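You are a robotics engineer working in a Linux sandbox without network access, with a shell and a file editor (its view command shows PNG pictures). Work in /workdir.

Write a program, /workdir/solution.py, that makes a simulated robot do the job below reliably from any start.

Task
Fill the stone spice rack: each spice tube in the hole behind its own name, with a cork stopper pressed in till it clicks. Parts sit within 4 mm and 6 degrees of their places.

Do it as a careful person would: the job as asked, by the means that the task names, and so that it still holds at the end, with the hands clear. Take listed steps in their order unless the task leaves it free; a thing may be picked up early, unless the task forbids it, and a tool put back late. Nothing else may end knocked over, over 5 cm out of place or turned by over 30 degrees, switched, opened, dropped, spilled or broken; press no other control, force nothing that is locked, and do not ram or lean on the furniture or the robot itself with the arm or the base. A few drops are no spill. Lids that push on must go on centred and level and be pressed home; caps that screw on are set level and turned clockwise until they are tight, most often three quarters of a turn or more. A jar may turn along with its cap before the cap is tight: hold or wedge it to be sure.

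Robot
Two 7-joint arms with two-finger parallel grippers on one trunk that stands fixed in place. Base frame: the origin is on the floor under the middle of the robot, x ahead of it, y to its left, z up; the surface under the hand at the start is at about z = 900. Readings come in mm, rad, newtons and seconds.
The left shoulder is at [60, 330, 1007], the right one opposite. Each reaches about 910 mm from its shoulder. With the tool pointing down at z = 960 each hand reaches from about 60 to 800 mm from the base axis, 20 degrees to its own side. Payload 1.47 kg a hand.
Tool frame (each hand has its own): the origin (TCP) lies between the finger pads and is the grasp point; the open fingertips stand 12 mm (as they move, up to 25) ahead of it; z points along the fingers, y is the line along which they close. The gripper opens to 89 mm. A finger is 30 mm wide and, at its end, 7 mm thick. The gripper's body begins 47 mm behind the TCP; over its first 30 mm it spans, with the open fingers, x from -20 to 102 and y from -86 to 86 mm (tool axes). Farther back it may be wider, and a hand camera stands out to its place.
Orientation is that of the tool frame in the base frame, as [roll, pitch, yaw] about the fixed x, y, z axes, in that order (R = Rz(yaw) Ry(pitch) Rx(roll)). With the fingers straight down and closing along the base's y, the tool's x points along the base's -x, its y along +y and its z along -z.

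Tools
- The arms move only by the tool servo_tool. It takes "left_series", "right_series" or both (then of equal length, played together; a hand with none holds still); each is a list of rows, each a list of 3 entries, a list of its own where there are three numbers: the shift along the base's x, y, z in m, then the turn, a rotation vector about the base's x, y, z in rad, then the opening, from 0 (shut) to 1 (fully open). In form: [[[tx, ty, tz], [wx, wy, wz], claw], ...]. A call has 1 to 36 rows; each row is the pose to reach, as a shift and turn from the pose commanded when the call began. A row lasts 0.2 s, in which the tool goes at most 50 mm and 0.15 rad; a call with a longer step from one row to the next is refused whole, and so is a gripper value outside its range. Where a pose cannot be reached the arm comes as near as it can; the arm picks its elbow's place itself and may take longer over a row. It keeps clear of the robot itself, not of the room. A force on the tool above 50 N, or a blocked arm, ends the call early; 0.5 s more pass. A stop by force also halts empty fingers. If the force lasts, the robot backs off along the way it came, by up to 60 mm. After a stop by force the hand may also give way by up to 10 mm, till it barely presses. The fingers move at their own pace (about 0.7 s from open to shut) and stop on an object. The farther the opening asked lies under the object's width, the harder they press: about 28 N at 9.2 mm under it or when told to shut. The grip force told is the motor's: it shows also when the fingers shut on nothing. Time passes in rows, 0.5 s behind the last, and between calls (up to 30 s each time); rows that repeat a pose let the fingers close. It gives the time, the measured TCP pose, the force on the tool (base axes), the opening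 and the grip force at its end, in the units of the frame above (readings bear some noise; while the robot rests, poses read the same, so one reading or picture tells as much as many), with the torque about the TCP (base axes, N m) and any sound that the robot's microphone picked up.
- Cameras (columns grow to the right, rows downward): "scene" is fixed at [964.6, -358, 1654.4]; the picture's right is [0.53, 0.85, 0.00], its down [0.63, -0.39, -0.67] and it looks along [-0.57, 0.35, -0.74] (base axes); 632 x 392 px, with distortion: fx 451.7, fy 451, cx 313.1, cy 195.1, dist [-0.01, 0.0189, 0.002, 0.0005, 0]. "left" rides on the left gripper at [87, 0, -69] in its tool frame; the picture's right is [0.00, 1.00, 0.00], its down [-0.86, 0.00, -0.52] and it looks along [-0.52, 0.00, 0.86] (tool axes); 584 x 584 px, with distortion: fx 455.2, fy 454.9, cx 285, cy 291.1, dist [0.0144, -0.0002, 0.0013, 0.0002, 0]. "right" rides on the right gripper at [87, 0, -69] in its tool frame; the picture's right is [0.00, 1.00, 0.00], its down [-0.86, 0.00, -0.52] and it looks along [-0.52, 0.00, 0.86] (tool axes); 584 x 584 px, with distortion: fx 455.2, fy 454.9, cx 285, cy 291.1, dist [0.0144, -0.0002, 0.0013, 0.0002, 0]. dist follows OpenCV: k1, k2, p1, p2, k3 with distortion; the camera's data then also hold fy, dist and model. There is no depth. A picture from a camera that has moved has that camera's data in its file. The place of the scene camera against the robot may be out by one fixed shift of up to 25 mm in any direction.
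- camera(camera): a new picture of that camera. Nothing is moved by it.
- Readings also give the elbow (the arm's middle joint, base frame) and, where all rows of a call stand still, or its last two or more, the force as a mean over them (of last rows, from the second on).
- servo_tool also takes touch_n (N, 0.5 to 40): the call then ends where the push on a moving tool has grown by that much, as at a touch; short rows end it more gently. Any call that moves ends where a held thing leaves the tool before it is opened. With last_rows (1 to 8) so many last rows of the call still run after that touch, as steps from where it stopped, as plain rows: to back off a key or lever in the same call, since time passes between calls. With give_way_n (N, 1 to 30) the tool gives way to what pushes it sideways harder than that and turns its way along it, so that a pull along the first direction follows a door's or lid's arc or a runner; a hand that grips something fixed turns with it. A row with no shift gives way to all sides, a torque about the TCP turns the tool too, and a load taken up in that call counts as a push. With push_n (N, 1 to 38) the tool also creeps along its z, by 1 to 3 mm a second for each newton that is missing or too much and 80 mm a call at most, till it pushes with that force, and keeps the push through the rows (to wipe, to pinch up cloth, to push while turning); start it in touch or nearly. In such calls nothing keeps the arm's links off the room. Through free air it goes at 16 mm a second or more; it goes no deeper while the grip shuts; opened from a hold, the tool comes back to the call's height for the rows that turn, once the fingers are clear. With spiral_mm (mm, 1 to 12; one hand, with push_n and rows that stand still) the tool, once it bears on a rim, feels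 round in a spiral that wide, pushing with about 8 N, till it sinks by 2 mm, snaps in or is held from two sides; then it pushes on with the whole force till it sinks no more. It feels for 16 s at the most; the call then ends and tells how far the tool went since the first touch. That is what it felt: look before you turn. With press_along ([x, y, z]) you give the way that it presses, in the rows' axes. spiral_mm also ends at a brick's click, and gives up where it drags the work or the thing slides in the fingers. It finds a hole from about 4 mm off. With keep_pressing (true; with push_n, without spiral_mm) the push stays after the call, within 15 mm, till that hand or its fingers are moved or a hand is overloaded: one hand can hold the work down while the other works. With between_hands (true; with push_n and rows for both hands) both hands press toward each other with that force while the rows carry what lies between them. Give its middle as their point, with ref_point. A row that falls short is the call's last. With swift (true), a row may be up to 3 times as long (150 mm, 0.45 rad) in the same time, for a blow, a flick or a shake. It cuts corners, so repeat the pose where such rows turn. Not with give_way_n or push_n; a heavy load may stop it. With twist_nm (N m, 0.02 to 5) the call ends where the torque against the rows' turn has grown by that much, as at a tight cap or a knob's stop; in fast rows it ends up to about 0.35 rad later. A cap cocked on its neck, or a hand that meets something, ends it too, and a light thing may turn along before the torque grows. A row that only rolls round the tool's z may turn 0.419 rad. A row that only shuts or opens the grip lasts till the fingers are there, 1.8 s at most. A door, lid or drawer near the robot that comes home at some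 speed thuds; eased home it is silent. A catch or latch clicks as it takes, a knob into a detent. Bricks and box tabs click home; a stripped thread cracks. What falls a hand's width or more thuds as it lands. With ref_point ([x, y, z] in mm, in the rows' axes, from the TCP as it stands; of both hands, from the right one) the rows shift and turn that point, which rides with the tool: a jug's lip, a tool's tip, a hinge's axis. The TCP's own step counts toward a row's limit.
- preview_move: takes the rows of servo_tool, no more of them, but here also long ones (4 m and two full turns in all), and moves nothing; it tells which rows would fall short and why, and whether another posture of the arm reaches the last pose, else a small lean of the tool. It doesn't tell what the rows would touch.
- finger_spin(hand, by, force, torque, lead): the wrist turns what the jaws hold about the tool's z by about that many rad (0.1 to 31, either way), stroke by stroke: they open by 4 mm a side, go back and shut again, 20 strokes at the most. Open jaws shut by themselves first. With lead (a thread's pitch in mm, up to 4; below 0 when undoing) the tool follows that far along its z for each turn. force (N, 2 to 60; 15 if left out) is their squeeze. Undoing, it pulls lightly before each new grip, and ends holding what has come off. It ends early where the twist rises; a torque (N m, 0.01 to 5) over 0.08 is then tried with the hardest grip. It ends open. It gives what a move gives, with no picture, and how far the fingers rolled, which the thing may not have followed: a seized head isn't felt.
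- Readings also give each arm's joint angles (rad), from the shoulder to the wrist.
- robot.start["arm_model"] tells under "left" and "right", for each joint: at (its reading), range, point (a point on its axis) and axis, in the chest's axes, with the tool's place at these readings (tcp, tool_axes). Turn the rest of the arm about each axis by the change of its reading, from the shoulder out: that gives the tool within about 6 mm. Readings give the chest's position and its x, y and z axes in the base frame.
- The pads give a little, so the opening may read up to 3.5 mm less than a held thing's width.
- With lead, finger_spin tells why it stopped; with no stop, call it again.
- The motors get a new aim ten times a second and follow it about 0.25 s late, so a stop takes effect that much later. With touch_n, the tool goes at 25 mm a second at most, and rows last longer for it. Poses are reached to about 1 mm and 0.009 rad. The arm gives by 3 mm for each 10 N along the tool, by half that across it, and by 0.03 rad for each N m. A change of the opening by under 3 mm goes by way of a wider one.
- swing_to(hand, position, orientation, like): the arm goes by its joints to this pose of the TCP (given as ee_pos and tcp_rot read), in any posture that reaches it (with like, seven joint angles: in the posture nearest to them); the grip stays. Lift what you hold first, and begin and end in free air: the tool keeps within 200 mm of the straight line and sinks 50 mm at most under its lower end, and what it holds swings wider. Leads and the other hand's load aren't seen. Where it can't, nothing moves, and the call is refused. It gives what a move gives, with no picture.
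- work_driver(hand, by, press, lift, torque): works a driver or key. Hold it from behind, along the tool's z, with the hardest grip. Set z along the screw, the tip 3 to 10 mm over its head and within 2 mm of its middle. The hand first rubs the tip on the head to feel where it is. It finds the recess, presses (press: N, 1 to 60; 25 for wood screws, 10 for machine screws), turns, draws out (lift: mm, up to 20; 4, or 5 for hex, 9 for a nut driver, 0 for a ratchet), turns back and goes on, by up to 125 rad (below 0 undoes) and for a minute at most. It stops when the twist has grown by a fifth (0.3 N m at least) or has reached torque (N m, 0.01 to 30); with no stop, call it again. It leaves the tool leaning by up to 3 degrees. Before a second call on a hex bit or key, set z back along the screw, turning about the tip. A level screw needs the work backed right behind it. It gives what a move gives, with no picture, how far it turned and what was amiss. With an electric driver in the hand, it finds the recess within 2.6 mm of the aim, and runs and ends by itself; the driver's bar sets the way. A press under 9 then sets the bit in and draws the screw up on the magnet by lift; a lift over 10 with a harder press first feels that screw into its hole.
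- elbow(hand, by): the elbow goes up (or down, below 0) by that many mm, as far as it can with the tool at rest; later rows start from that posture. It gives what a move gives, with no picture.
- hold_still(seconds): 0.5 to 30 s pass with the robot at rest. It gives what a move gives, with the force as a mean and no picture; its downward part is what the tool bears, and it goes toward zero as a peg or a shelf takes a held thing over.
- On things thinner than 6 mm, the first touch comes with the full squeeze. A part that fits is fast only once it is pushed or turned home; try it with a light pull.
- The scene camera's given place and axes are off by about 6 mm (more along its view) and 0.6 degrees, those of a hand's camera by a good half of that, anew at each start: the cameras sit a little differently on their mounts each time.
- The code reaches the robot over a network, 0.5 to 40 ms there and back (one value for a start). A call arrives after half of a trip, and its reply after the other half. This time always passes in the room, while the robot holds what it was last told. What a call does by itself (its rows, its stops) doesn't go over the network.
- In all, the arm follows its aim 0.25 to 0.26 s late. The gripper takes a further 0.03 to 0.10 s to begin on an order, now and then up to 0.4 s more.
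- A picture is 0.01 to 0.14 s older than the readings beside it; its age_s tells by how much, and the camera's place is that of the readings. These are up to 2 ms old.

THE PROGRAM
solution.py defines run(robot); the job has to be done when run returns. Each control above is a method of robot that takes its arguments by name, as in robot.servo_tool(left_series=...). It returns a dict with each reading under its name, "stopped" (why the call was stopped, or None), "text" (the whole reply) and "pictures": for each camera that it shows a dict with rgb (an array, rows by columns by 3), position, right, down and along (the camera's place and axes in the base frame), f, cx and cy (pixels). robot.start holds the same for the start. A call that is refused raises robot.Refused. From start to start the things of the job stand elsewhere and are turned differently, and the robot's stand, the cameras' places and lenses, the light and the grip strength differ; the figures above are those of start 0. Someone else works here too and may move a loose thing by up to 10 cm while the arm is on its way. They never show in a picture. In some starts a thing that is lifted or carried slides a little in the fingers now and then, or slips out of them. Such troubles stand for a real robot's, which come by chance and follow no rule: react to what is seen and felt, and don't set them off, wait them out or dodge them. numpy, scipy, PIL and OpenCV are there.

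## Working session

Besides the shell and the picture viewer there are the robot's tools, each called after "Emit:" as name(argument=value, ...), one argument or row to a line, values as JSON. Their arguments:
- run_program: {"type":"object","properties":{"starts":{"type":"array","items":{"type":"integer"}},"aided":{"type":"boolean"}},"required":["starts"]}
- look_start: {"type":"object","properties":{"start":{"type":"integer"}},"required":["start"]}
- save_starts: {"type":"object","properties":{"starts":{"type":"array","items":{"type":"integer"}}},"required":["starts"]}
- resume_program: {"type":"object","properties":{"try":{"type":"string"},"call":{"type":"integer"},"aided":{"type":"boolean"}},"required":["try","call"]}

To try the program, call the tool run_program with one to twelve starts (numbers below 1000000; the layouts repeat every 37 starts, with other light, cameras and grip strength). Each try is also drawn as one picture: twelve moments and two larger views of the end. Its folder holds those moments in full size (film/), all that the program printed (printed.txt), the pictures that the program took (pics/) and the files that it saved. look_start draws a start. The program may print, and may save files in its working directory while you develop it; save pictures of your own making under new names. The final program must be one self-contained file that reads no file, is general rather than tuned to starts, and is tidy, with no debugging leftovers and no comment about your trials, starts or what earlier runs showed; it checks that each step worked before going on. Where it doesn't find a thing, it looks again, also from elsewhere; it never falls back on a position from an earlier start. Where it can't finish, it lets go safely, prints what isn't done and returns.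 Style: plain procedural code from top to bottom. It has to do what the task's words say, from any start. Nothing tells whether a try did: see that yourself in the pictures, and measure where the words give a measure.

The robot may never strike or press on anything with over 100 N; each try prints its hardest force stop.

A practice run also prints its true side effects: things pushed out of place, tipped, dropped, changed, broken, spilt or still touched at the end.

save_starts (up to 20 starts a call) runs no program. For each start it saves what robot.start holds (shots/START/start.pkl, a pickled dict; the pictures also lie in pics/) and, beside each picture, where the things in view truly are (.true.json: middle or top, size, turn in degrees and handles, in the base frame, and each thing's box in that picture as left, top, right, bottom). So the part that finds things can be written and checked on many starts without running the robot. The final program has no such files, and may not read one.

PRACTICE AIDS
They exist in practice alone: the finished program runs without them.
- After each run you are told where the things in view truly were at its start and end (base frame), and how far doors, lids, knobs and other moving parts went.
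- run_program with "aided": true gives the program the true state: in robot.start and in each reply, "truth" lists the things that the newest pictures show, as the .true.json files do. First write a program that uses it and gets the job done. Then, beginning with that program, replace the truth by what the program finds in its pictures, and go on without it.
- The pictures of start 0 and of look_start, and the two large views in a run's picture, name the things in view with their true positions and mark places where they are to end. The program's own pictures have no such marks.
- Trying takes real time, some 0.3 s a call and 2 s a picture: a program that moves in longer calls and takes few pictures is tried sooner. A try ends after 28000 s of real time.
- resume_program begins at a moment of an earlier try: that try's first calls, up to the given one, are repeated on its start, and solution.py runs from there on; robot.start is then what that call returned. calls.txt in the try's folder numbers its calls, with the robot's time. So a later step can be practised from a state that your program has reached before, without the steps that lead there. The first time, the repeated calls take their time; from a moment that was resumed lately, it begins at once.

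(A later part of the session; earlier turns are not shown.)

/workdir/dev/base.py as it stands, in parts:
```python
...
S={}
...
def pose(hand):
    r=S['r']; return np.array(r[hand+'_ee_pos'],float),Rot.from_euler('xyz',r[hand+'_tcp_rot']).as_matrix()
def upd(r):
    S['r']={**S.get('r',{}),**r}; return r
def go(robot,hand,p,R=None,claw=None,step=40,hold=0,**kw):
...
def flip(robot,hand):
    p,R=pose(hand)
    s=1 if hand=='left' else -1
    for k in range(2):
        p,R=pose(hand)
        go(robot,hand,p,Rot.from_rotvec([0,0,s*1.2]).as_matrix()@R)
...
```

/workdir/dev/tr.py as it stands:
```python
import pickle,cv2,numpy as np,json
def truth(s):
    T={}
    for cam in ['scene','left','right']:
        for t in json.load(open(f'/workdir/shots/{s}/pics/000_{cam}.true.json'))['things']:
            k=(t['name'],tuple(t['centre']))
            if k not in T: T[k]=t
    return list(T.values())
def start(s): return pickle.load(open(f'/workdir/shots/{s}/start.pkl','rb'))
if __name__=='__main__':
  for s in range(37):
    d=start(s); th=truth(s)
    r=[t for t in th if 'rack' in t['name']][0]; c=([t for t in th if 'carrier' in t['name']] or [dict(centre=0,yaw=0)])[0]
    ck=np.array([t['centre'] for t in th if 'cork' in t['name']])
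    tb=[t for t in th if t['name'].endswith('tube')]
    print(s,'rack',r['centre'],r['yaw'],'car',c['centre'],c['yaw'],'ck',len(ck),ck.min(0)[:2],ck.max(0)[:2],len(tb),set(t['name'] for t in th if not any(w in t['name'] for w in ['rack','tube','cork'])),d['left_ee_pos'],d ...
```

View /workdir/dev/v.jpg

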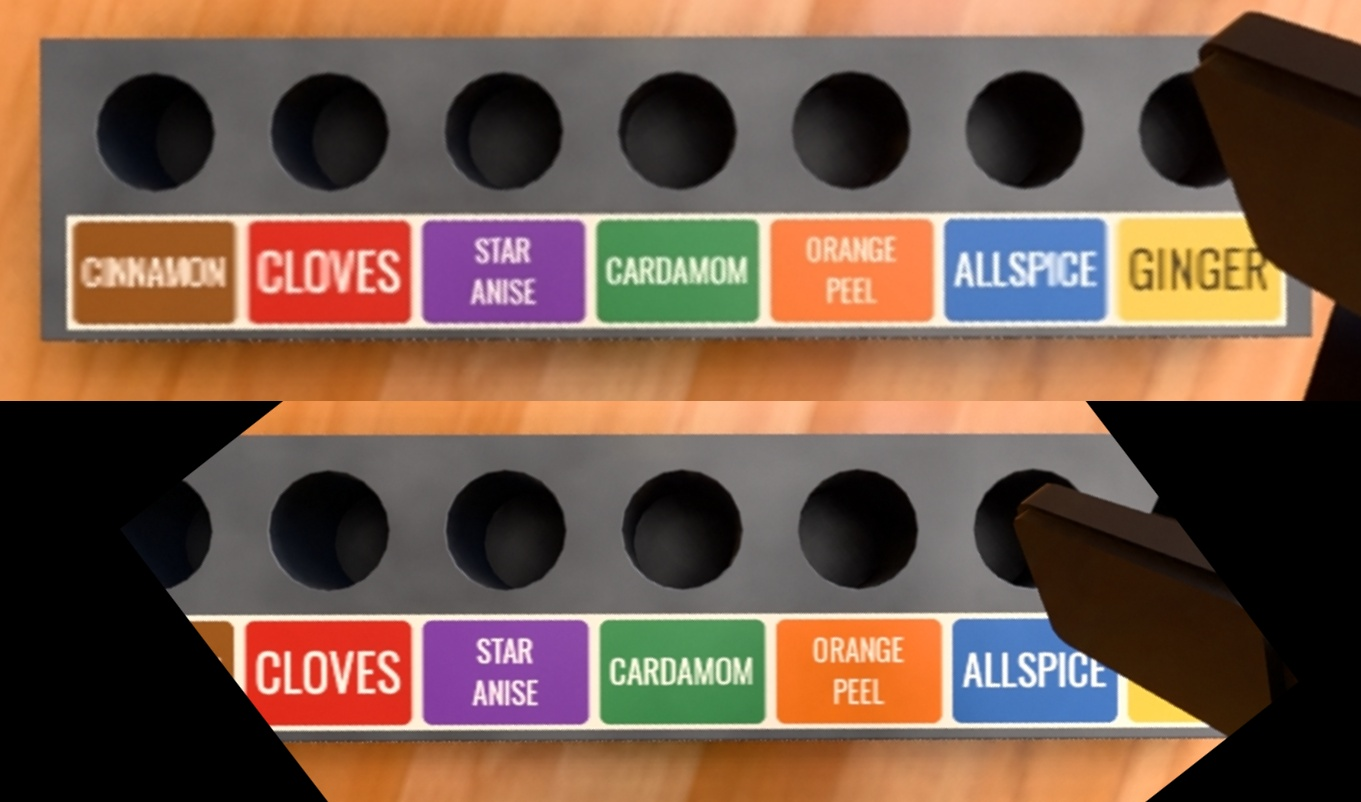

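View /workdir/dev/v2.jpg

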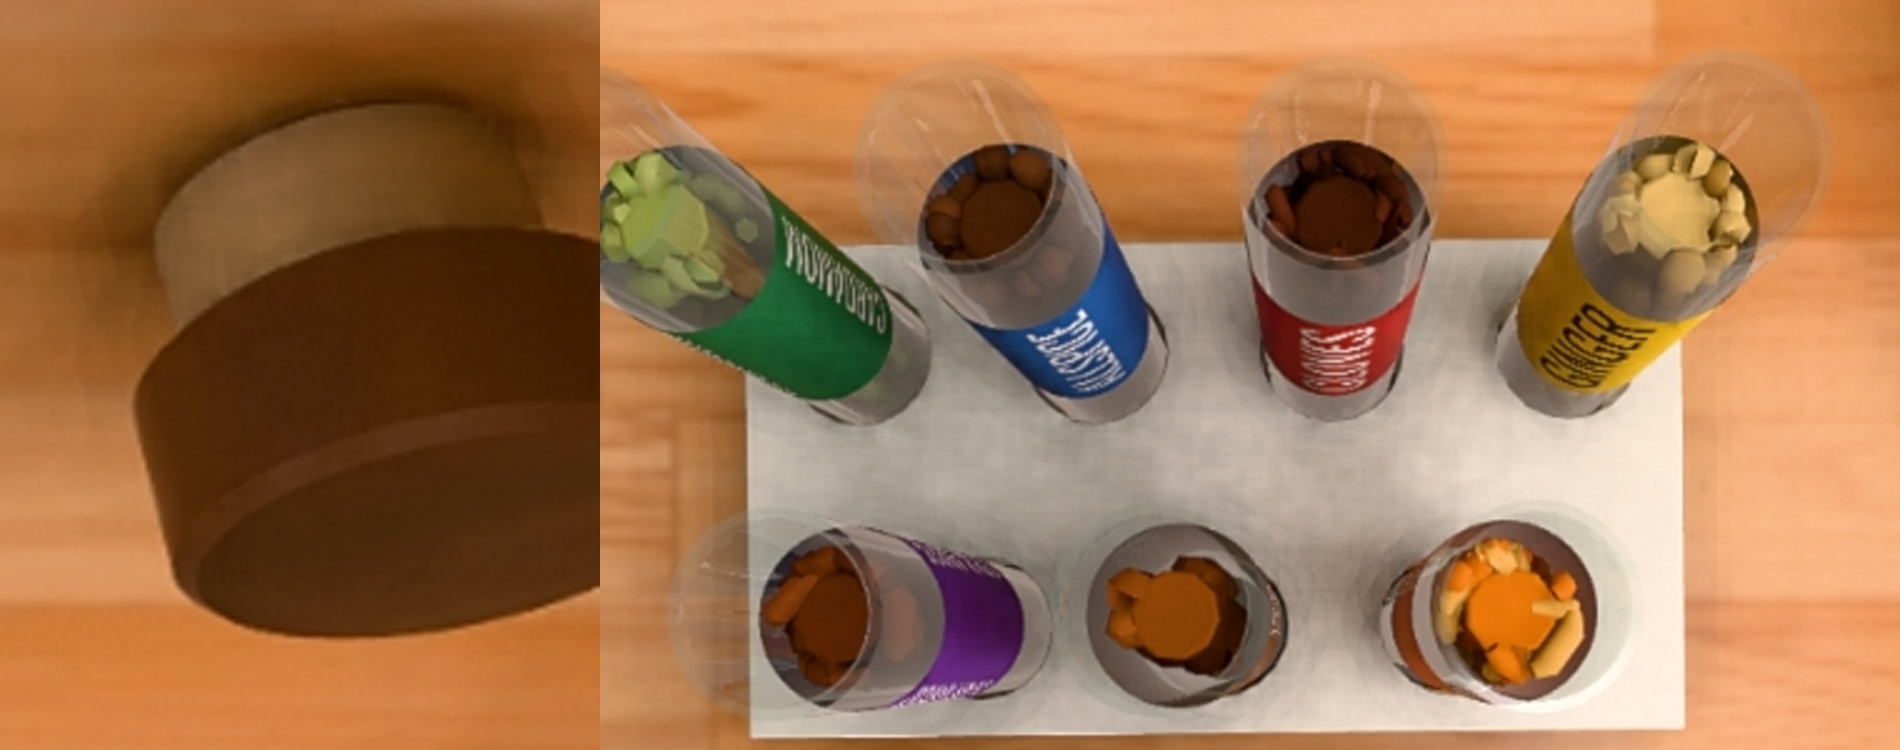

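```bash
cd /workdir; cat > dev/t2.py <<'E'
import sys; sys.path.insert(0,'/workdir/dev')
from tr import *
SH={'left':np.array([60.,330,1007]),'right':np.array([60.,-330,1007])}
def tool(h,t):
    z=np.array([np.sin(t)*np.cos(h),np.sin(t)*np.sin(h),-np.cos(t)]); x=np.array([np.cos(t)*np.cos(h),np.cos(t)*np.sin(h),np.sin(t)])
    return np.stack([x,np.cross(z,x),z],1)
def wd(hand,p,R):
    v=np.array(p)-247*R[:,2]-SH[hand]; a=v@R[:,2]; b=np.sqrt(v@v-a*a); return np.hypot(a,b-76)
def need(hand,p,axis,dl,lim=632):
    for t in range(0,76,5):
        for h in ([axis+k*np.pi+np.radians(d) for k in (0,1) for d in np.linspace(-dl,dl,7)]):
            if wd(hand,p,tool(h,np.radians(t)))<lim: return t
    return 99
for s in range(37):
    th=truth(s); r=[t for t in th if 'rack' in t['name']][0]; y=np.radians(r['yaw'])
    ex=np.array([np.cos(y),np.sin(y)]);ey=np.array([-ex[1],ex[0]])
    H=[np.array(r['centre'][:2])+43*k*ex+16.5*ey for k in range(-3,4)]
    f=lambda L:' '.join('%2d'%v for v in L)
    tb=np.array([t['centre'] for t in th if t['name'].endswith('tube')]); 
    ck=np.array([t['centre'] for t in th if 'cork' in t['name']])
    print('%2d %4d'%(s,r['yaw']),'L',f([need('left',[*h,1050],y,25) for h in H]),' R',f([need('right',[*h,1050],y,25) for h in H]),' tubeL',max(need('left',[*p[:2],1050],0,90) for p in tb),'tubeR',f(sorted(need('right',[*p[:2],1040],0,90) for p in tb)[::3]),'corkR',max(need('right',[*p[:2],940],0,90) for p in ck),'corkL',f(sorted(need('left',[*p[:2],940],0,90) for p in ck)[::3]))
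E
python3 dev/t2.py
```

```text
 0 -162 L  5  0  0  0  0  0  0  R 15  5  0  0  0  0  0  tubeL 0 tubeR 10 25 40 corkR 0 corkL  0 10 45
 1   32 L  0  0  0  0  5 10 20  R  0  0  0  5 15 25 35  tubeL 0 tubeR 40 55 99 corkR 5 corkL 10 20 99
 2  -42 L  0  0 10 15 25 35 45  R  0  5  5 10 15 20 25  tubeL 10 tubeR 30 40 60 corkR 5 corkL 10 35 99
 3   14 L  0  0  0  0  0 10 15  R  0  0 10 15 25 35 45  tubeL 0 tubeR 40 55 99 corkR 5 corkL  0  5 40
 4   18 L  0  0  0  0  5 10 15  R  0  0  0  0  0  5 10  tubeL 0 tubeR  0  0  5 corkR 0 corkL  5 35 99
 5 -108 L 10 10 10 10 15 15 20  R 35 25 20 10  5  0  0  tubeL 0 tubeR 45 65 99 corkR 0 corkL  0 10 55
 6 -138 L 25 25 20 20 20 20 20  R 20 10  5  0  0  0  0  tubeL 0 tubeR 20 35 55 corkR 0 corkL  0 20 40
 7  -82 L  0  0  5 10 15 25 30  R 25 20 15 15 10  5  5  tubeL 0 tubeR 30 40 99 corkR 0 corkL  0 35 99
 8   -2 L  5 10 20 25 35 45 60  R  0  0 10 15 25 35 45  tubeL 0 tubeR  0  0 15 corkR 0 corkL 15 50 99
 9   42 L  0  0  0  0  0  0  0  R  0  0  0  0  5 10 20  tubeL 0 tubeR 20 35 55 corkR 0 corkL  0 10 30
10  177 L 35 30 20 15  5  0  0  R 25 15  5  0  0  0  0  tubeL 10 tubeR 30 50 99 corkR 0 corkL 10 45 99
11  -15 L  0  0  0 10 15 25 35  R  0  0  0  5 10 15 25  tubeL 0 tubeR 10 20 40 corkR 0 corkL  0 20 50
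12 -174 L 20 15  5  0  0  0  0  R 20 10  5  0  0  0  0  tubeL 0 tubeR  5 15 25 corkR 0 corkL  0 10 99
13  -23 L  0  0  0  5 15 25 30  R  0  0  0  5 10 15 25  tubeL 0 tubeR 15 25 40 corkR 5 corkL  0 60 99
14  -24 L  0  0  0  0 10 20 30  R  0  5 10 15 20 25 30  tubeL 0 tubeR 40 55 99 corkR 0 corkL  0 15 45
15  168 L 35 25 20 10  0  0  0  R 50 40 30 25 20 10  5  tubeL 0 tubeR 45 75 99 corkR 5 corkL  0 20 55
16  177 L 35 25 15 10  0  0  0  R 45 35 25 20 15  5  0  tubeL 0 tubeR 30 45 70 corkR 10 corkL  5 25 99
17  -70 L  0  0  0  0  0  5 15  R 15 10  5  0  0  0  0  tubeL 0 tubeR 25 35 60 corkR 0 corkL  0  5 65
18 -136 L 10  5  0  0  0  0  0  R 35 25 15  5  0  0  0  tubeL 0 tubeR 15 25 50 corkR 0 corkL  0  0 20
19  -90 L  0  0  0  5 10 15 20  R 20 15 10  5  0  0  0  tubeL 0 tubeR 20 35 50 corkR 0 corkL  0 25 50
20  -50 L  0  0  0  0  5 15 25  R 25 25 25 25 25 25 25  tubeL 5 tubeR 50 99 99 corkR 0 corkL  0 20 45
21   22 L 20 25 25 30 35 45 50  R  0  0  0  5 15 20 30  tubeL 0 tubeR  0  0 15 corkR 0 corkL 35 60 99
22 -136 L 50 50 45 45 45 45 50  R 40 30 20 10  5  0  0  tubeL 0 tubeR 25 35 55 corkR 0 corkL 10 35 99
23 -117 L 55 55 60 70 65 60 55  R 55 45 35 30 20 15  5  tubeL 0 tubeR 35 50 99 corkR 10 corkL 15 35 99
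24  144 L 50 35 25 15 10  0  0  R 15  5  0  0  0  0  0  tubeL 0 tubeR 10 20 35 corkR 0 corkL 20 50 99
25   29 L  0  0  5 10 15 20 25  R  0  0  0  0  5 15 25  tubeL 0 tubeR 10 20 40 corkR 0 corkL  5 45 99
26  158 L  5  0  0  0  0  0  0  R 15 10  5  0  0  0  0  tubeL 0 tubeR 40 55 99 corkR 0 corkL  0  0 10
27   -3 L  0  0  5 10 20 30 35  R  0  0  5 15 20 30 35  tubeL 5 tubeR 25 40 99 corkR 0 corkL  5 30 99
28   25 L  0  0  0  0  5 10 15  R  0  0  0  5 15 25 35  tubeL 10 tubeR 55 99 99 corkR 0 corkL  0 20 50
29 -179 L 45 35 25 15 10  5  0  R 30 25 15  5  0  0  0  tubeL 0 tubeR  5 20 35 corkR 0 corkL 10 30 99
30  178 L 50 40 30 25 15 10  5  R 10  5  0  0  0  0  0  tubeL 0 tubeR 20 30 40 corkR 0 corkL  5 25 50
31  -91 L  0  0  0  5 10 15 25  R  0  0  0  0  0  0  0  tubeL 0 tubeR  5 20 40 corkR 0 corkL  5 25 60
32  -94 L  0  0  0  5 10 15 20  R 15 10  5  0  0  0  0  tubeL 0 tubeR 15 25 50 corkR 0 corkL  0 25 55
33  -91 L 25 25 30 35 45 50 60  R 25 20 15 10 10  5  5  tubeL 10 tubeR 25 35 65 corkR 10 corkL 15 65 99
34 -103 L  0  0  5 10 10 15 20  R  5  0  0  0  0  0  0  tubeL 0 tubeR 15 25 35 corkR 5 corkL  0 45 99
35  -86 L 20 25 30 40 45 50 65  R 35 30 30 25 25 20 20  tubeL 0 tubeR 10 20 40 corkR 15 corkL  0 50 99
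36  179 L 40 30 20 15  5  0  0  R 40 30 20 15  5  0  0  tubeL 0 tubeR 15 30 50 corkR 0 corkL  0 20 99
```

```bash
cd /workdir; cat dev/base.py > solution.py; cat >> solution.py <<'E'
def run(robot):
    upd(robot.start)
    flip(robot,'left')
    go(robot,'right',[330,-330,1160])
    y=np.radians(-162); ex=np.array([np.cos(y),np.sin(y),0]); ey=np.array([-ex[1],ex[0],0]); c=np.array([518,7,0.]); Z=np.array([0,0,1.])
    R=tool(y+np.pi,0)
    p=c-ey*80+ex*60
    go(robot,'left',p+Z*1100,R)
    print('settle test')
    go(robot,'left',p+Z*960,R)
    for k in range(2):
        r=upd(robot.hold_still(seconds=0.5)); print(pose('left')[0]-p-Z*960)
    for k in range(3): go(robot,'left',p+Z*960,R)
    for claw in [1,0.5,0.3,0]:
        go(robot,'left',p+Z*935,R,claw=claw,hold=3)
        go(robot,'left',p+Z*905,R,touch_n=2,step=2)
        print('TIP',claw,pose('left')[0][2]-900)
    for d in [5,10,15,20,25,30,35]:
        z=938+24.4-d
        go(robot,'left',c-ey*68+ex*60+Z*z,R)
        go(robot,'left',c-ey*38+ex*60+Z*z,R,touch_n=1.5,step=1.5)
        q=pose('left')[0]; print('BACK',938+24.4-q[2],-(q-c)@ey-37.5)
        go(robot,'left',c-ey*68+ex*60+Z*z,R)
    R=tool(y+np.pi-np.pi/2,0)
    go(robot,'left',c-ey*78+ex*60+Z*1000,R)
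    for d in [3,8,15,30]:
        z=938+24.4-d
        go(robot,'left',c-ey*65+ex*60+Z*z,R)
        go(robot,'left',c-ey*42+ex*60+Z*z,R,touch_n=1.5,step=1.5)
        q=pose('left')[0]; print('SIDE',938+24.4-q[2],-(q-c)@ey-37.5)
        go(robot,'left',c-ey*65+ex*60+Z*z,R)
    for t in [30,45,55,62]:
        R=tool(y+np.pi,np.radians(t))
        go(robot,'left',c-ey*120+ex*60+Z*990,R,claw=0.3)
        go(robot,'left',c-ey*120+ex*60+Z*960,R,claw=0.3,touch_n=2,step=3)
        go(robot,'left',c-ey*120+ex*60+Z*905,R,touch_n=2,step=2)
        print('TILT',t,pose('left')[0][2]-900,S['r']['left_wrist_torque'])
        go(robot,'left',c-ey*120+ex*60+Z*990)
E
```

```text
(no output)
```

Emit:
run_program(
  starts=[0],
  aided=true,
)

```text
start 0: the program ran to its end; ended at 116 s after 68 calls; force stops 0; side effects: none; picture: runs/004_start0/film.png
truly, at the start (base frame, mm): stone spice rack middle [518.0, 7.0, 919.0], turned -162.0 degrees; cinnamon tube middle [491.0, 252.0, 963.0], turned -114.0 degrees; cloves tube middle [547.0, 229.0, 963.0], turned -89.0 degrees; star anise tube middle [490.0, 300.0, 963.0], turned -64.0 degrees; cardamom tube middle [546.0, 325.0, 963.0], turned -114.0 degrees; orange peel tube middle [491.0, 204.0, 963.0], turned -89.0 degrees; allspice tube middle [546.0, 277.0, 963.0], turned -64.0 degrees; ginger tube middle [548.0, 181.0, 963.0], turned -114.0 degrees; cork stopper middle [391.0, -132.0, 913.0], turned -53.0 degrees; cork stopper middle [377.0, -273.0, 913.0], turned -99.0 degrees; cork stopper middle [483.0, -411.0, 913.0], turned -56.0 degrees; cork stopper middle [487.0, -254.0, 913.0], turned -78.0 degrees; cork stopper middle [374.0, -327.0, 913.0], turned -109.0 degrees; cork stopper middle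 [572.0, -199.0, 913.0], turned -69.0 degrees; cork stopper middle [615.0, -276.0, 913.0], turned -114.0 degrees; tube carrier middle [519.0, 253.0, 915.0], turned -89.0 degrees
truly, at the end (base frame, mm): stone spice rack middle [518.0, 7.0, 919.0], turned -162.0 degrees; cinnamon tube middle [491.0, 252.0, 963.0], turned -114.0 degrees; cloves tube middle [547.0, 229.0, 963.0], turned -89.0 degrees; star anise tube middle [490.0, 300.0, 963.0], turned -64.0 degrees; cardamom tube middle [546.0, 325.0, 963.0], turned -114.0 degrees; orange peel tube middle [491.0, 204.0, 963.0], turned -89.0 degrees; allspice tube middle [546.0, 277.0, 963.0], turned -64.0 degrees; ginger tube middle [548.0, 181.0, 963.0], turned -114.0 degrees; cork stopper middle [391.0, -132.0, 913.0], turned -53.0 degrees; cork stopper middle [377.0, -273.0, 913.0], turned -99.0 degrees; cork stopper middle [483.0, -411.0, 913.0], turned -56.0 degrees; cork stopper middle [487.0, -254.0, 913.0], turned -78.0 degrees; cork stopper middle [374.0, -327.0, 913.0], turned -109.0 degrees; cork stopper middle [572.0, -199.0, 913.0], turned -69.0 degrees; cork stopper middle [615.0, -276.0, 913.0], turned -114.0 degrees; tube carrier middle [519.0, 253.0, 915.0], turned -89.0 degrees
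532, 1.496] t 93.6 pics [] 2.0
go left [423.9 102.6 905. ] err [ 0.1 -0.8 23.5] [ 0.001 -0.001 -0.002] stop stopped in row 18 (left hand): the force on the tool changed by as much as was asked; the commanded pose now lies on the row's line, as far along as the tool got F [-0.6, 0.2, 0.7] gap 26.7 0.0 q [-0.295, -0.51, 1.059, 2.628, -0.593, 0.456, 1.602] t 97.8 pics [] 3.2
TILT 45 28.5 [0.0, -0.01, 0.02]
go left [423.9 102.6 990. ] err [-0.6  0.6  0.3] [ 0.     0.    -0.001] stop None F [-0.1, -0.4, 1.0] gap 26.7 0.0 q [-0.093, -0.567, 0.841, 2.569, -0.464, 0.602, 1.401] t 98.8 pics [] 1.4
go left [423.9 102.6 990. ] err [0.5 0.2 0. ] [0.002 0.005 0.   ] stop None F [0.0, -0.5, 0.6] gap 26.7 0.0 q [-0.213, -0.679, 1.0, 2.618, -0.585, 0.52, 1.578] t 99.7 pics [] 0.7
go left [423.9 102.6 960. ] err [-0.1 -0.2  0.1] [-0.002 -0.004 -0.001] stop None F [-0.1, 0.2, 0.7] gap 26.7 0.1 q [-0.302, -0.684, 1.107, 2.653, -0.621, 0.443, 1.676] t 102.4 pics [] 2.2
go left [423.9 102.6 905. ] err [ 0.2 -0.3 21.7] [-0.001 -0.004  0.001] stop stopped in row 19 (left hand): the force on the tool changed by as much as was asked; the commanded pose now lies on the row's line, as far along as the tool got F [-0.6, -0.5, 0.3] gap 26.7 0.1 q [-0.428, -0.696, 1.248, 2.674, -0.654, 0.361, 1.777] t 106.7 pics [] 2.9
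TILT 55 26.700000000000045 [-0.05, 0.02, 0.03]
go left [423.9 102.6 990. ] err [ 0.5 -1.2  0.1] [-0.003  0.002 -0.003] stop None F [-0.3, 0.1, -0.1] gap 26.7 0.1 q [-0.215, -0.684, 1.004, 2.621, -0.583, 0.51, 1.583] t 107.6 pics [] 1.5
go left [423.9 102.6 990. ] err [-0.6  1.7  0.2] [-0.002 -0.003 -0.   ] stop None F [1.0, -0.1, -0.4] gap 26.7 0.1 q [-0.283, -0.798, 1.103, 2.663, -0.642, 0.454, 1.702] t 108.5 pics [] 0.7
go left [423.9 102.6 960. ] err [0.5 0.2 0.4] [-0.002 -0.001 -0.   ] stop None F [-0.7, 0.2, 0.0] gap 26.7 0.1 q [-0.375, -0.81, 1.216, 2.679, -0.661, 0.389, 1.789] t 111.2 pics [] 1.7
go left [423.9 102.6 905. ] err [ 0.  -0.2 20.2] [ 0.001  0.006 -0.001] stop stopped in row 19 (left hand): the force on the tool changed by as much as was asked; the commanded pose now lies on the row's line, as far along as the tool got F [-0.1, -0.3, 0.9] gap 26.7 0.1 q [-0.48, -0.836, 1.353, 2.693, -0.668, 0.318, 1.876] t 115.5 pics [] 3.5
TILT 62 25.200000000000045 [-0.01, 0.02, 0.02]
go left [423.9 102.6 990. ] err [1.3 0.1 0.6] [-0.001  0.004 -0.   ] stop None F [-0.1, 0.4, 0.7] gap 26.7 0.1 q [-0.29, -0.787, 1.105, 2.651, -0.634, 0.457, 1.682] t 116.5 pics [] 1.4
```

```bash
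cd /workdir; grep -E "^(TIP|BACK|SIDE|TILT)" runs/004_start0/printed.txt; grep -A7 "settle" runs/004_start0/printed.txt | cut -c1-90
```

```text
TIP 1 46.60000000000002
TIP 0.5 59.60000000000002
TIP 0.3 25.0
TIP 0 24.399999999999977
BACK 4.7999999999999545 6.6664279358074126
BACK 9.699999999999932 13.240415171145216
BACK 14.799999999999955 13.183412878904285
BACK 20.399999999999977 13.368823075529242
BACK 25.199999999999932 13.292616356752077
BACK 31.600000000000023 13.252417937730371
BACK 35.39999999999998 13.368823075529242
SIDE 2.6000000000000227 14.957118007110545
SIDE 7.399999999999977 15.132925990467392
SIDE 15.699999999999932 15.211533262561588
SIDE 30.799999999999955 14.959518560427576
TILT 30 29.200000000000045 [0.03, 0.01, -0.02]
TILT 45 28.5 [0.0, -0.01, 0.02]
TILT 55 26.700000000000045 [-0.05, 0.02, 0.03]
TILT 62 25.200000000000045 [-0.01, 0.02, 0.02]
settle test
go left [436.2  64.5 960. ] err [-2.3  0.3  0.6] [ 0.005 -0.    -0.002] stop None F [-0.8,
[-2.31524947  0.25649836  0.6       ]
[-2.31524947  0.35649836  0.5       ]
go left [436.2  64.5 960. ] err [ 0.7 -0.5  0.6] [-0.008 -0.003 -0.   ] stop None F [-0.5,
go left [436.2  64.5 960. ] err [ 1.3 -0.2 -0.2] [ 0.004 -0.001 -0.002] stop None F [0.3, 
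go left [436.2  64.5 960. ] err [-0.3  0.7 -0.6] [-0.003  0.004 -0.   ] stop None F [0.6, 
go left [436.2  64.5 935. ] err [ 2.1 -5.1 11.3] [-0.027 -0.018 -0.005] stop None F [-0.6,
```

```bash
cd /workdir; cat > dev/base.py <<'E'
import numpy as np, cv2, pickle, time
from scipy.spatial.transform import Rotation as Rot
SH={'left':np.array([60.,330,1007]),'right':np.array([60.,-330,1007])}
S={}; CMD={}; Z=np.array([0,0,1.])
np.set_printoptions(suppress=True,precision=3,linewidth=200)
def tool(h,t):
    z=np.array([np.sin(t)*np.cos(h),np.sin(t)*np.sin(h),-np.cos(t)]); x=np.array([np.cos(t)*np.cos(h),np.cos(t)*np.sin(h),np.sin(t)])
    return np.stack([x,np.cross(z,x),z],1)
def pose(hand):
    r=S['r']; return np.array(r[hand+'_ee_pos'],float),Rot.from_euler('xyz',r[hand+'_tcp_rot']).as_matrix()
def upd(r):
    S['r']={**S.get('r',{}),**r}; return r
def extra(r):
    return [l for l in r['text'].split('\n') if not l.startswith(('left','right','chest','time_s'))]
def go(robot,hand,p,R=None,claw=None,step=40,hold=0,tag='',**kw):
    if hand not in CMD: CMD[hand]=pose(hand)
    p0,R0=CMD[hand]; p=np.array(p,float)
    if R is None:R=R0
    if claw is None: claw=S.get('claw'+hand,1.0)
    S['claw'+hand]=claw
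    w=Rot.from_matrix(R@R0.T).as_rotvec(); d=np.array(p)-p0
    n=int(max(1,np.ceil(np.linalg.norm(d)/step),np.ceil(np.linalg.norm(w)/0.14)))
    rows=[[list(d*(i+1)/n/1000),list(w*(i+1)/n),claw] for i in range(n)]
    rows+=[rows[-1]]*hold
    r=upd(robot.servo_tool(**{hand+'_series':rows},**kw))
    p1,R1=pose(hand)
    CMD[hand]=(p,R)
    if r['stopped']:
        f=np.clip((p1-p0)@d/max(d@d,1e-6),0,1); CMD[hand]=(p0+f*d,Rot.from_rotvec(w*f).as_matrix()@R0)
    if 'push_n' in kw or 'give_way_n' in kw: CMD[hand]=(p1,R)
    print(tag,hand[0],np.round(p,1),'e',np.round(p1-p,1),np.round(Rot.from_matrix(R1@R.T).as_rotvec()*1000),'F',r[hand+'_ft_force'],'g',r[hand+'_finger_gap'],r[hand+'_grasp_force'],(r['stopped'] or '')[:60],[e for e in extra(r) if not e.startswith('stopped')] or '')
    return r
def flip(robot,hand):
    s=1 if hand=='left' else -1
    for k in range(2):
        p,R=pose(hand)
        go(robot,hand,p,Rot.from_rotvec([0,0,s*1.2]).as_matrix()@R)
def snap(robot,cam,name):
    r=robot.camera(camera=cam)
    pickle.dump((r,{k:v for k,v in S['r'].items() if k!='pictures'}),open(name+'.pkl','wb'))
    return r
def thing(tr,name): return [t for t in tr if t['name']==name]
E
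cat dev/base.py > solution.py; cat >> solution.py <<'E'
def run(robot):
    upd(robot.start)
    flip(robot,'left')
    go(robot,'right',[330,-330,1160])
    flip(robot,'right')
    y=np.radians(-162); ex=np.array([np.cos(y),np.sin(y),0]); ey=np.array([-ex[1],ex[0],0]); c=np.array([518,7,0.])
    t=np.radians(31); L='left'
    R=tool(np.radians(1),t)
    tr=snap(robot,'scene','s0')['truth']
    p=np.array(thing(tr,'cinnamon tube')[0]['centre'])*[1,1,0]-5*R[:,2]*[1,1,0]
    go(robot,L,p+Z*1070,R,claw=0.5)
    for k in range(2): go(robot,L,p+Z*1070,R,tag='same')
    for k in range(4): go(robot,L,p+Z*1070+[0.3*(k+1),0,0],R,tag='tiny')
    for k in range(4): go(robot,L,p+Z*(1065-5*k),R,tag='down')
    tr=snap(robot,L,'b0')['truth']; print(thing(tr,'cinnamon tube'))
    go(robot,L,p+Z*1002,R,touch_n=4)
    go(robot,L,p+Z*1002,R,claw=0,tag='shut')
    snap(robot,L,'b1')
    go(robot,L,p+Z*1040,R,step=10)
    go(robot,L,p+Z*1130,R)
    tr=snap(robot,L,'b2')['truth']; print(thing(tr,'cinnamon tube'))
    R=tool(y+np.pi,t)
    h=c-129*ex+16.5*ey; p=h-5*R[:,2]*[1,1,0]
    go(robot,L,p+Z*1130,R)
    snap(robot,L,'b3')
    go(robot,L,p+Z*1042,R)
    tr=snap(robot,L,'b4')['truth']; print(thing(tr,'cinnamon tube'),h)
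    go(robot,L,p+Z*990,R,touch_n=4,step=3,tag='insert')
    go(robot,L,CMD[L][0],R,claw=0.5,tag='open')
    go(robot,L,p+Z*1080,R,step=20)
    tr=snap(robot,L,'b5')['truth']; tb=thing(tr,'cinnamon tube'); print(tb)
    go(robot,L,[400,250,1150],tool(0,t))
    L='right'
    R=tool(np.radians(15),t)
    p=np.array([572,-199,0.])-15*R[:,2]*[1,1,0]
    go(robot,L,p+Z*1100,R,claw=0.6)
    go(robot,L,p+Z*980,R)
    tr=snap(robot,L,'b6')['truth']; ck=min(thing(tr,'cork stopper'),key=lambda k:np.linalg.norm(np.array(k['centre'][:2])-p[:2])); print(ck)
    p=np.array(ck['centre'])*[1,1,0]-15*R[:,2]*[1,1,0]
    go(robot,L,p+Z*980,R)
    go(robot,L,p+Z*934,R,touch_n=4)
    go(robot,L,p+Z*934,R,claw=0,tag='shut')
    snap(robot,L,'b7')
    go(robot,L,p+Z*1080,R)
    snap(robot,L,'b8')
    R=tool(y+np.pi,t)
    p=np.array(tb[0]['centre'])*[1,1,0]-15*R[:,2]*[1,1,0]
    go(robot,L,p+Z*1080,R)
    snap(robot,L,'b9')
    go(robot,L,p+Z*1058,R)
    snap(robot,L,'b10')
    for z in np.arange(1054,1024,-2):
        r=go(robot,L,p+Z*z,R,tag='press',hold=2)
        if r['right_ft_force'][2]>38: break
    tr=snap(robot,L,'b11')['truth']; print([k for k in tr if k['centre'][2]>1000 or 'cinn' in k['name']])
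    go(robot,L,pose(L)[0],R)
    go(robot,L,CMD[L][0],R,claw=0.55,tag='open')
    go(robot,L,p+Z*1100,R,step=20)
    tr=snap(robot,L,'b12')['truth']; print([k for k in tr if k['centre'][2]>1000 or 'cinn' in k['name']])
E
```

```text
(no output)
```

Emit:
run_program(
  starts=[0],
  aided=true,
)

```text
start 0: the program ran to its end; ended at 66 s after 66 calls; force stops 0; side effects: none; picture: runs/005_start0/film.png
truly, at the start (base frame, mm): stone spice rack middle [518.0, 7.0, 919.0], turned -162.0 degrees; cinnamon tube middle [491.0, 252.0, 963.0], turned -114.0 degrees; cloves tube middle [547.0, 229.0, 963.0], turned -89.0 degrees; star anise tube middle [490.0, 300.0, 963.0], turned -64.0 degrees; cardamom tube middle [546.0, 325.0, 963.0], turned -114.0 degrees; orange peel tube middle [491.0, 204.0, 963.0], turned -89.0 degrees; allspice tube middle [546.0, 277.0, 963.0], turned -64.0 degrees; ginger tube middle [548.0, 181.0, 963.0], turned -114.0 degrees; cork stopper middle [391.0, -132.0, 913.0], turned -53.0 degrees; cork stopper middle [377.0, -273.0, 913.0], turned -99.0 degrees; cork stopper middle [483.0, -411.0, 913.0], turned -56.0 degrees; cork stopper middle [487.0, -254.0, 913.0], turned -78.0 degrees; cork stopper middle [374.0, -327.0, 913.0], turned -109.0 degrees; cork stopper middle [572.0, -199.0, 913.0], turned -69.0 degrees; cork stopper middle [615.0, -276.0, 913.0], turned -114.0 degrees; tube carrier middle [519.0, 253.0, 915.0], turned -89.0 degrees
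truly, at the end (base frame, mm): stone spice rack middle [518.0, 7.0, 919.0], turned -162.0 degrees; cinnamon tube middle [695.0, 47.0, 939.0], turned -65.0 degrees; star anise tube middle [490.0, 301.0, 963.0], turned -64.0 degrees; cardamom tube middle [546.0, 325.0, 963.0], turned -114.0 degrees; allspice tube middle [546.0, 277.0, 963.0], turned -64.0 degrees; ginger tube middle [548.0, 182.0, 963.0], turned -115.0 degrees; cork stopper middle [391.0, -132.0, 913.0], turned -53.0 degrees; cork stopper middle [377.0, -273.0, 913.0], turned -99.0 degrees; cork stopper middle [483.0, -411.0, 913.0], turned -56.0 degrees; cork stopper middle [487.0, -254.0, 913.0], turned -78.0 degrees; cork stopper middle [374.0, -327.0, 913.0], turned -109.0 degrees; cork stopper middle [842.0, 77.0, 914.0], turned -153.0 degrees; cork stopper middle [615.0, -276.0, 913.0], turned -114.0 degrees; pot of basil middle [851.0, 195.0, 1025.0], turned -90.0 degrees; tube carrier middle [519.0, 253.0, 915.0], turned -89.0 degrees; steel stock pot middle [904.0, -177.0, 976.0], turned 0.0 degrees
87.7   44.6 1058. ] e [-0.1  1.   0.2] [0. 0. 4.] F [0.5, 0.5, -0.2] g 29.6 27.7  
press r [ 687.7   44.6 1054. ] e [0.9 0.6 0.1] [0. 0. 2.] F [-0.1, 0.6, -0.1] g 29.6 27.7  
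press r [ 687.7   44.6 1052. ] e [0.  0.9 0.4] [0. 0. 2.] F [-0.2, -0.4, -0.3] g 29.6 28.1  
press r [ 687.7   44.6 1050. ] e [-0.4  0.2  0.7] [0. 0. 2.] F [-0.3, -0.1, 0.0] g 29.6 27.4  
press r [ 687.7   44.6 1048. ] e [-0.4  0.3 -0.1] [0. 0. 2.] F [-0.4, 0.5, -0.5] g 29.6 27.7  
press r [ 687.7   44.6 1046. ] e [-0.7  0.3 -0.2] [0. 0. 2.] F [-0.1, -0.8, -0.2] g 29.6 28.0  
press r [ 687.7   44.6 1044. ] e [-0.6  0.2 -0.1] [0. 0. 2.] F [-1.5, -0.1, 0.5] g 29.6 28.1  
press r [ 687.7   44.6 1042. ] e [-0.4  0.1 -0.3] [0. 0. 2.] F [0.5, -0.6, 0.5] g 29.6 28.3  
press r [ 687.7   44.6 1040. ] e [-0.6  0.4 -0.3] [0. 0. 2.] F [-0.1, 0.5, -1.2] g 29.6 28.2  
press r [ 687.7   44.6 1038. ] e [-0.6  0.4  0.7] [0. 0. 2.] F [-0.2, -1.2, 0.0] g 29.6 27.5  
press r [ 687.7   44.6 1036. ] e [-0.6  0.2  0.2] [0. 0. 2.] F [0.3, -0.2, 0.2] g 29.6 27.9  
press r [ 687.7   44.6 1034. ] e [-0.8  0.4  0.1] [0. 0. 2.] F [0.0, 1.0, -0.6] g 29.6 27.7  
press r [ 687.7   44.6 1032. ] e [-0.6  0.2 -0.1] [0. 0. 2.] F [0.1, 0.6, -1.3] g 29.6 28.2  
press r [ 687.7   44.6 1030. ] e [-0.9  0.2 -0.1] [0. 0. 2.] F [-0.4, -0.8, 0.1] g 29.6 27.8  
press r [ 687.7   44.6 1028. ] e [-0.6  0.6 -0.1] [0. 0. 2.] F [-0.2, 0.3, 0.2] g 29.6 27.5  
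press r [ 687.7   44.6 1026. ] e [-0.8  0.7 -0.2] [0. 0. 2.] F [-0.7, 0.2, 0.6] g 29.6 28.5  
[{'name': 'cinnamon tube', 'centre': [695.0, 47.0, 939.0], 'size': [27.0, 27.0, 110.0], 'yaw': -65.0, 'tilt': 121, 'foot_top_z': [898.0, 981.0]}, {'name': 'cork stopper', 'centre': [696.0, 48.0, 1006.0], 'size': [30.0, 30.0, 27.0], 'yaw': -65.0, 'tilt': 0, 'foot_top_z': [992.0, 1020.0]}, {'name': 'pot of basil', 'centre': [851.0, 195.0, 1025.0], 'size': [160.0, 160.0, 250.0], 'yaw': -90.0, 'tilt': 0, 'foot_top_z': [900.0, 1150.0]}]
 r [ 686.9   45.3 1025.8] e [-1.   0.4 -0.2] [0. 0. 2.] F [0.5, 0.0, 0.0] g 29.6 28.4  
open r [ 686.9   45.3 1025.8] e [-1.   0.4 -0.2] [0. 0. 4.] F [0.4, -0.6, -0.4] g 49.3 0.1  
 r [ 687.7   44.6 1100. ] e [-1.3  0.5 -1.6] [-1.  1.  4.] F [0.5, -0.4, -0.5] g 49.3 0.1  
[{'name': 'cinnamon tube', 'centre': [695.0, 47.0, 939.0], 'size': [27.0, 27.0, 110.0], 'yaw': -65.0, 'tilt': 121, 'foot_top_z': [898.0, 981.0]}, {'name': 'pot of basil', 'centre': [851.0, 195.0, 1025.0], 'size': [160.0, 160.0, 250.0], 'yaw': -90.0, 'tilt': 0, 'foot_top_z': [900.0, 1150.0]}]
```

```bash
cd /workdir; sed -n 6,40p runs/005_start0/printed.txt | cut -c1-220; cat > dev/sheet.py <<'E'
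import sys,pickle,cv2,numpy as np
d=sys.argv[1]; ims=[]
for n in sys.argv[2:]:
    if n.endswith('.png'): im=cv2.imread(f'{d}/{n}')
    else: im=list(pickle.load(open(f'{d}/{n}.pkl','rb'))[0]['pictures'].values())[0]['rgb'][:,:,::-1]
    s=440/max(im.shape[:2]); im=cv2.resize(im,None,fx=s,fy=s,interpolation=cv2.INTER_AREA); im=cv2.copyMakeBorder(im,0,440-im.shape[0],0,440-im.shape[1],0)
    cv2.putText(im,n[-16:],(5,20),0,.6,(0,255,255),2); ims.append(im)
k=min(4,len(ims))
while len(ims)%k: ims.append(ims[0]*0)
cv2.imwrite('/workdir/dev/v.jpg',np.vstack([np.hstack(ims[i:i+k]) for i in range(0,len(ims),k)]),[1,90])
E
python3 dev/sheet.py runs/005_start0 b0 b1 b2 b3 b4 b5 b7 b10
```

```text
 l [ 488.4  252.  1070. ] e [-1.6 -0.2  1.7] [-1.  0. -1.] F [-0.8, 0.2, 0.0] g 44.3 0.0  
same l [ 488.4  252.  1070. ] e [-1.6 -0.1  1.2] [-0. -2. -1.] F [-0.8, 0.4, -0.2] g 44.3 0.1  
same l [ 488.4  252.  1070. ] e [-1.6 -0.1  1.2] [-0. -2. -1.] F [0.1, -0.4, 0.3] g 44.3 0.0  
tiny l [ 488.7  252.  1070. ] e [-1.1 -0.7  0.1] [1. 0. 1.] F [-0.2, 0.2, -0.2] g 44.3 0.1  
tiny l [ 489.  252. 1070.] e [-1.5 -0.6  0.3] [ 1. -2. -0.] F [-0.2, 0.2, 0.1] g 44.3 0.2  
tiny l [ 489.3  252.  1070. ] e [-0.1  0.  -0.1] [ 1.  0. -0.] F [0.1, -0.2, 0.5] g 44.3 0.1  
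tiny l [ 489.6  252.  1070. ] e [-0.5  0.   0.2] [-0. -2.  0.] F [0.1, 1.1, 0.7] g 44.3 0.1  
down l [ 488.4  252.  1065. ] e [-0.5 -0.6  1.6] [-0. -2.  0.] F [0.3, -0.4, 0.0] g 44.3 0.1  
down l [ 488.4  252.  1060. ] e [-0.8 -0.7 -0.3] [ 1.  0. -0.] F [-0.6, 0.3, -0.4] g 44.3 0.1  
down l [ 488.4  252.  1055. ] e [-0.5 -0.9  0. ] [ 0. -2.  1.] F [0.0, 0.6, -0.1] g 44.3 0.1  
down l [ 488.4  252.  1050. ] e [0.3 0.4 0.2] [ 0. -2.  1.] F [0.4, 0.4, -0.4] g 44.3 0.2  
[{'name': 'cinnamon tube', 'centre': [491.0, 252.0, 963.0], 'size': [27.0, 27.0, 110.0], 'yaw': -114.0, 'tilt': 0, 'foot_top_z': [908.0, 1018.0]}]
 l [ 488.4  252.  1002. ] e [-0.2 -0.2 31.3] [ 0. -2.  1.] F [0.3, 0.1, 0.7] g 44.3 0.0 stopped in row 1 (left hand): the force on the tool changed  
shut l [ 488.4  252.  1002. ] e [ 4.2 -2.1 31.1] [ -8. -54.  -2.] F [-1.2, 2.3, 39.1] g 26.8 27.5  
 l [ 488.4  252.  1040. ] e [ 0.8 -0.3 -1. ] [-5. -0. -1.] F [0.5, -0.4, -0.4] g 26.8 27.5  
 l [ 488.4  252.  1130. ] e [-0.1  0.5 -2.3] [ 1.  0. -1.] F [-0.1, -0.1, -0.7] g 26.8 28.2  
[{'name': 'cinnamon tube', 'centre': [488.0, 254.0, 1058.0], 'size': [27.0, 27.0, 110.0], 'yaw': -112.0, 'tilt': 2, 'foot_top_z': [1002.0, 1114.0]}]
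 l [ 643.3   30.4 1130. ] e [0.9 1.7 2.2] [-0. -0. -2.] F [-0.7, -0.2, 0.7] g 26.4 27.8  
 l [ 643.3   30.4 1042. ] e [ 1.7  2.1 19. ] [ -9. -22.  -1.] F [1.6, 1.3, 20.1] g 26.4 28.1  
[{'name': 'cinnamon tube', 'centre': [635.0, 30.0, 993.0], 'size': [27.0, 27.0, 110.0], 'yaw': -93.0, 'tilt': 10, 'foot_top_z': [936.0, 1050.0]}] [645.785  31.171   0.   ]
insert l [643.3  30.4 990. ] e [ 2.7  2.3 71. ] [-13. -26.  -1.] F [0.2, -0.2, 1.7] g 26.4 28.0 stopped in row 3 (left hand): the force on the tool changed  
open l [ 643.3   30.4 1042. ] e [ 2.7  2.3 18.9] [-13. -26.  -1.] F [0.4, 0.4, 0.5] g 44.3 0.1  
 l [ 643.3   30.4 1080. ] e [ 2.9  1.8 17.2] [-13. -26.  -1.] F [0.2, -0.7, 0.3] g 44.3 0.0  
[{'name': 'cinnamon tube', 'centre': [695.0, 47.0, 939.0], 'size': [27.0, 27.0, 110.0], 'yaw': -65.0, 'tilt': 121, 'foot_top_z': [898.0, 981.0]}]
 l [ 400.  250. 1150.] e [ 3.   0.8 18. ] [-18. -19.  -4.] F [0.7, -0.4, -0.7] g 44.3 0.2  
 r [ 564.5 -201.  1100. ] e [-1.1 -0.5  0.4] [-2.  7. -2.] F [-0.5, 0.4, 0.8] g 52.8 0.0  
 r [ 564.5 -201.   980. ] e [ 0.1 -0.6  0.6] [-1.  2.  2.] F [0.6, 0.1, 0.0] g 52.8 0.0  
{'name': 'cork stopper', 'centre': [572.0, -199.0, 913.0], 'size': [30.0, 30.0, 27.0], 'yaw': -69.0, 'tilt': 0, 'foot_top_z': [900.0, 927.0]}
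 r [ 564.5 -201.   980. ] e [-0.  -0.5  0.3] [-1.  2. -0.] F [-0.6, 0.7, 0.6] g 52.8 0.1  
 r [ 564.5 -201.   934. ] e [-1.1 -1.1 -0.3] [-1.  2. -0.] F [0.2, 0.6, 0.4] g 52.8 0.1  
shut r [ 564.5 -201.   934. ] e [-1.2 -1.1 -0.5] [-1.  2. -0.] F [-0.1, -0.7, 0.0] g 29.6 28.4  
 r [ 564.5 -201.  1080. ] e [-2.  -1.3 -1.9] [-1.  3. -0.] F [0.5, -0.4, 0.1] g 29.6 28.2  
 r [ 687.7   44.6 1080. ] e [ 0.4  1.1 -0.3] [-4.  1.  2.] F [-0.4, -0.6, -0.4] g 29.6 27.6  
 r [ 687.7   44.6 1058. ] e [-0.1  1.   0.2] [0. 0. 4.] F [0.5, 0.5, -0.2] g 29.6 27.7  
press r [ 687.7   44.6 1054. ] e [0.9 0.6 0.1] [0. 0. 2.] F [-0.1, 0.6, -0.1] g 29.6 27.7  
```

View /workdir/dev/v.jpg

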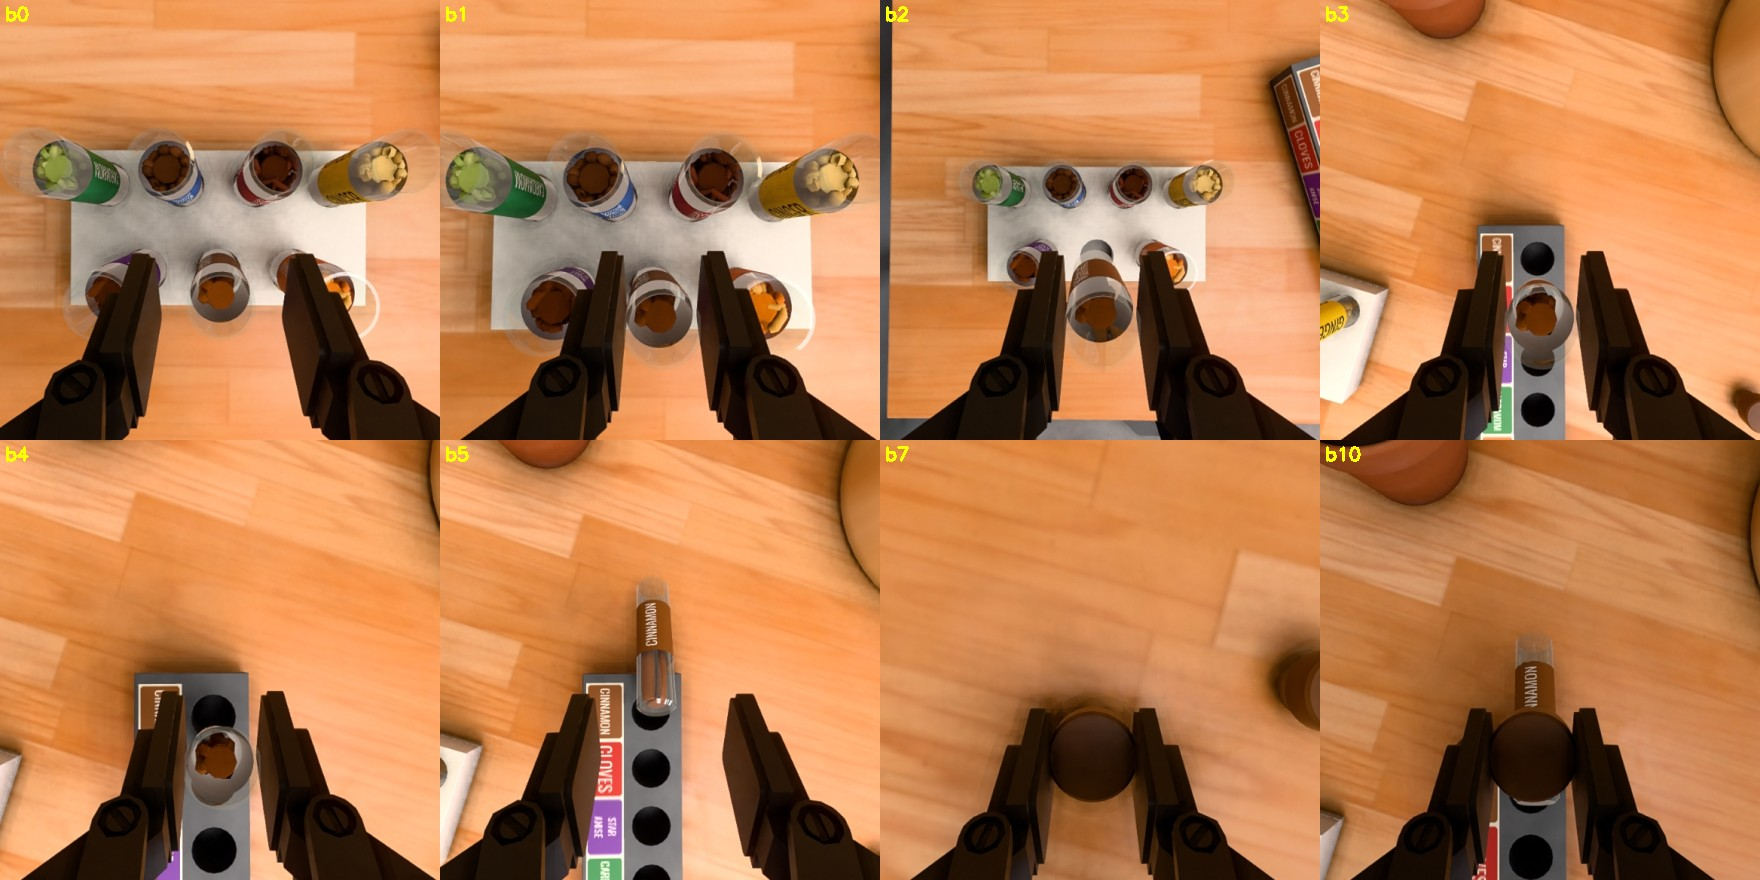

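```bash
cd /workdir; python3 - <<'E'
s=open('solution.py').read()
s=s.replace("R=tool(np.radians(1),t)\n","R=tool(np.radians(-89),t)\n")
s=s.replace("""    for k in range(2): go(robot,L,p+Z*1070,R,tag='same')
    for k in range(4): go(robot,L,p+Z*1070+[0.3*(k+1),0,0],R,tag='tiny')
    for k in range(4): go(robot,L,p+Z*(1065-5*k),R,tag='down')
""","")
s=s.replace("""    y=np.radians(-162);""","""    go(robot,'left',[430,130,1150],tool(0,0),claw=0.3)
    go(robot,'right',[430,-130,1200],tool(np.pi/2,1.2)); snap(robot,'right','h0')
    go(robot,'right',[430,-130,1230],tool(np.pi/2,1.9)); snap(robot,'right','h1')
    go(robot,'left',[430,130,1150],tool(-np.pi/2,0),claw=0.3); snap(robot,'right','h2')
    go(robot,'right',[400,-300,1160],tool(0,0.5))
    y=np.radians(-162);""")
open('solution.py','w').write(s)
E
```

```text
(no output)
```

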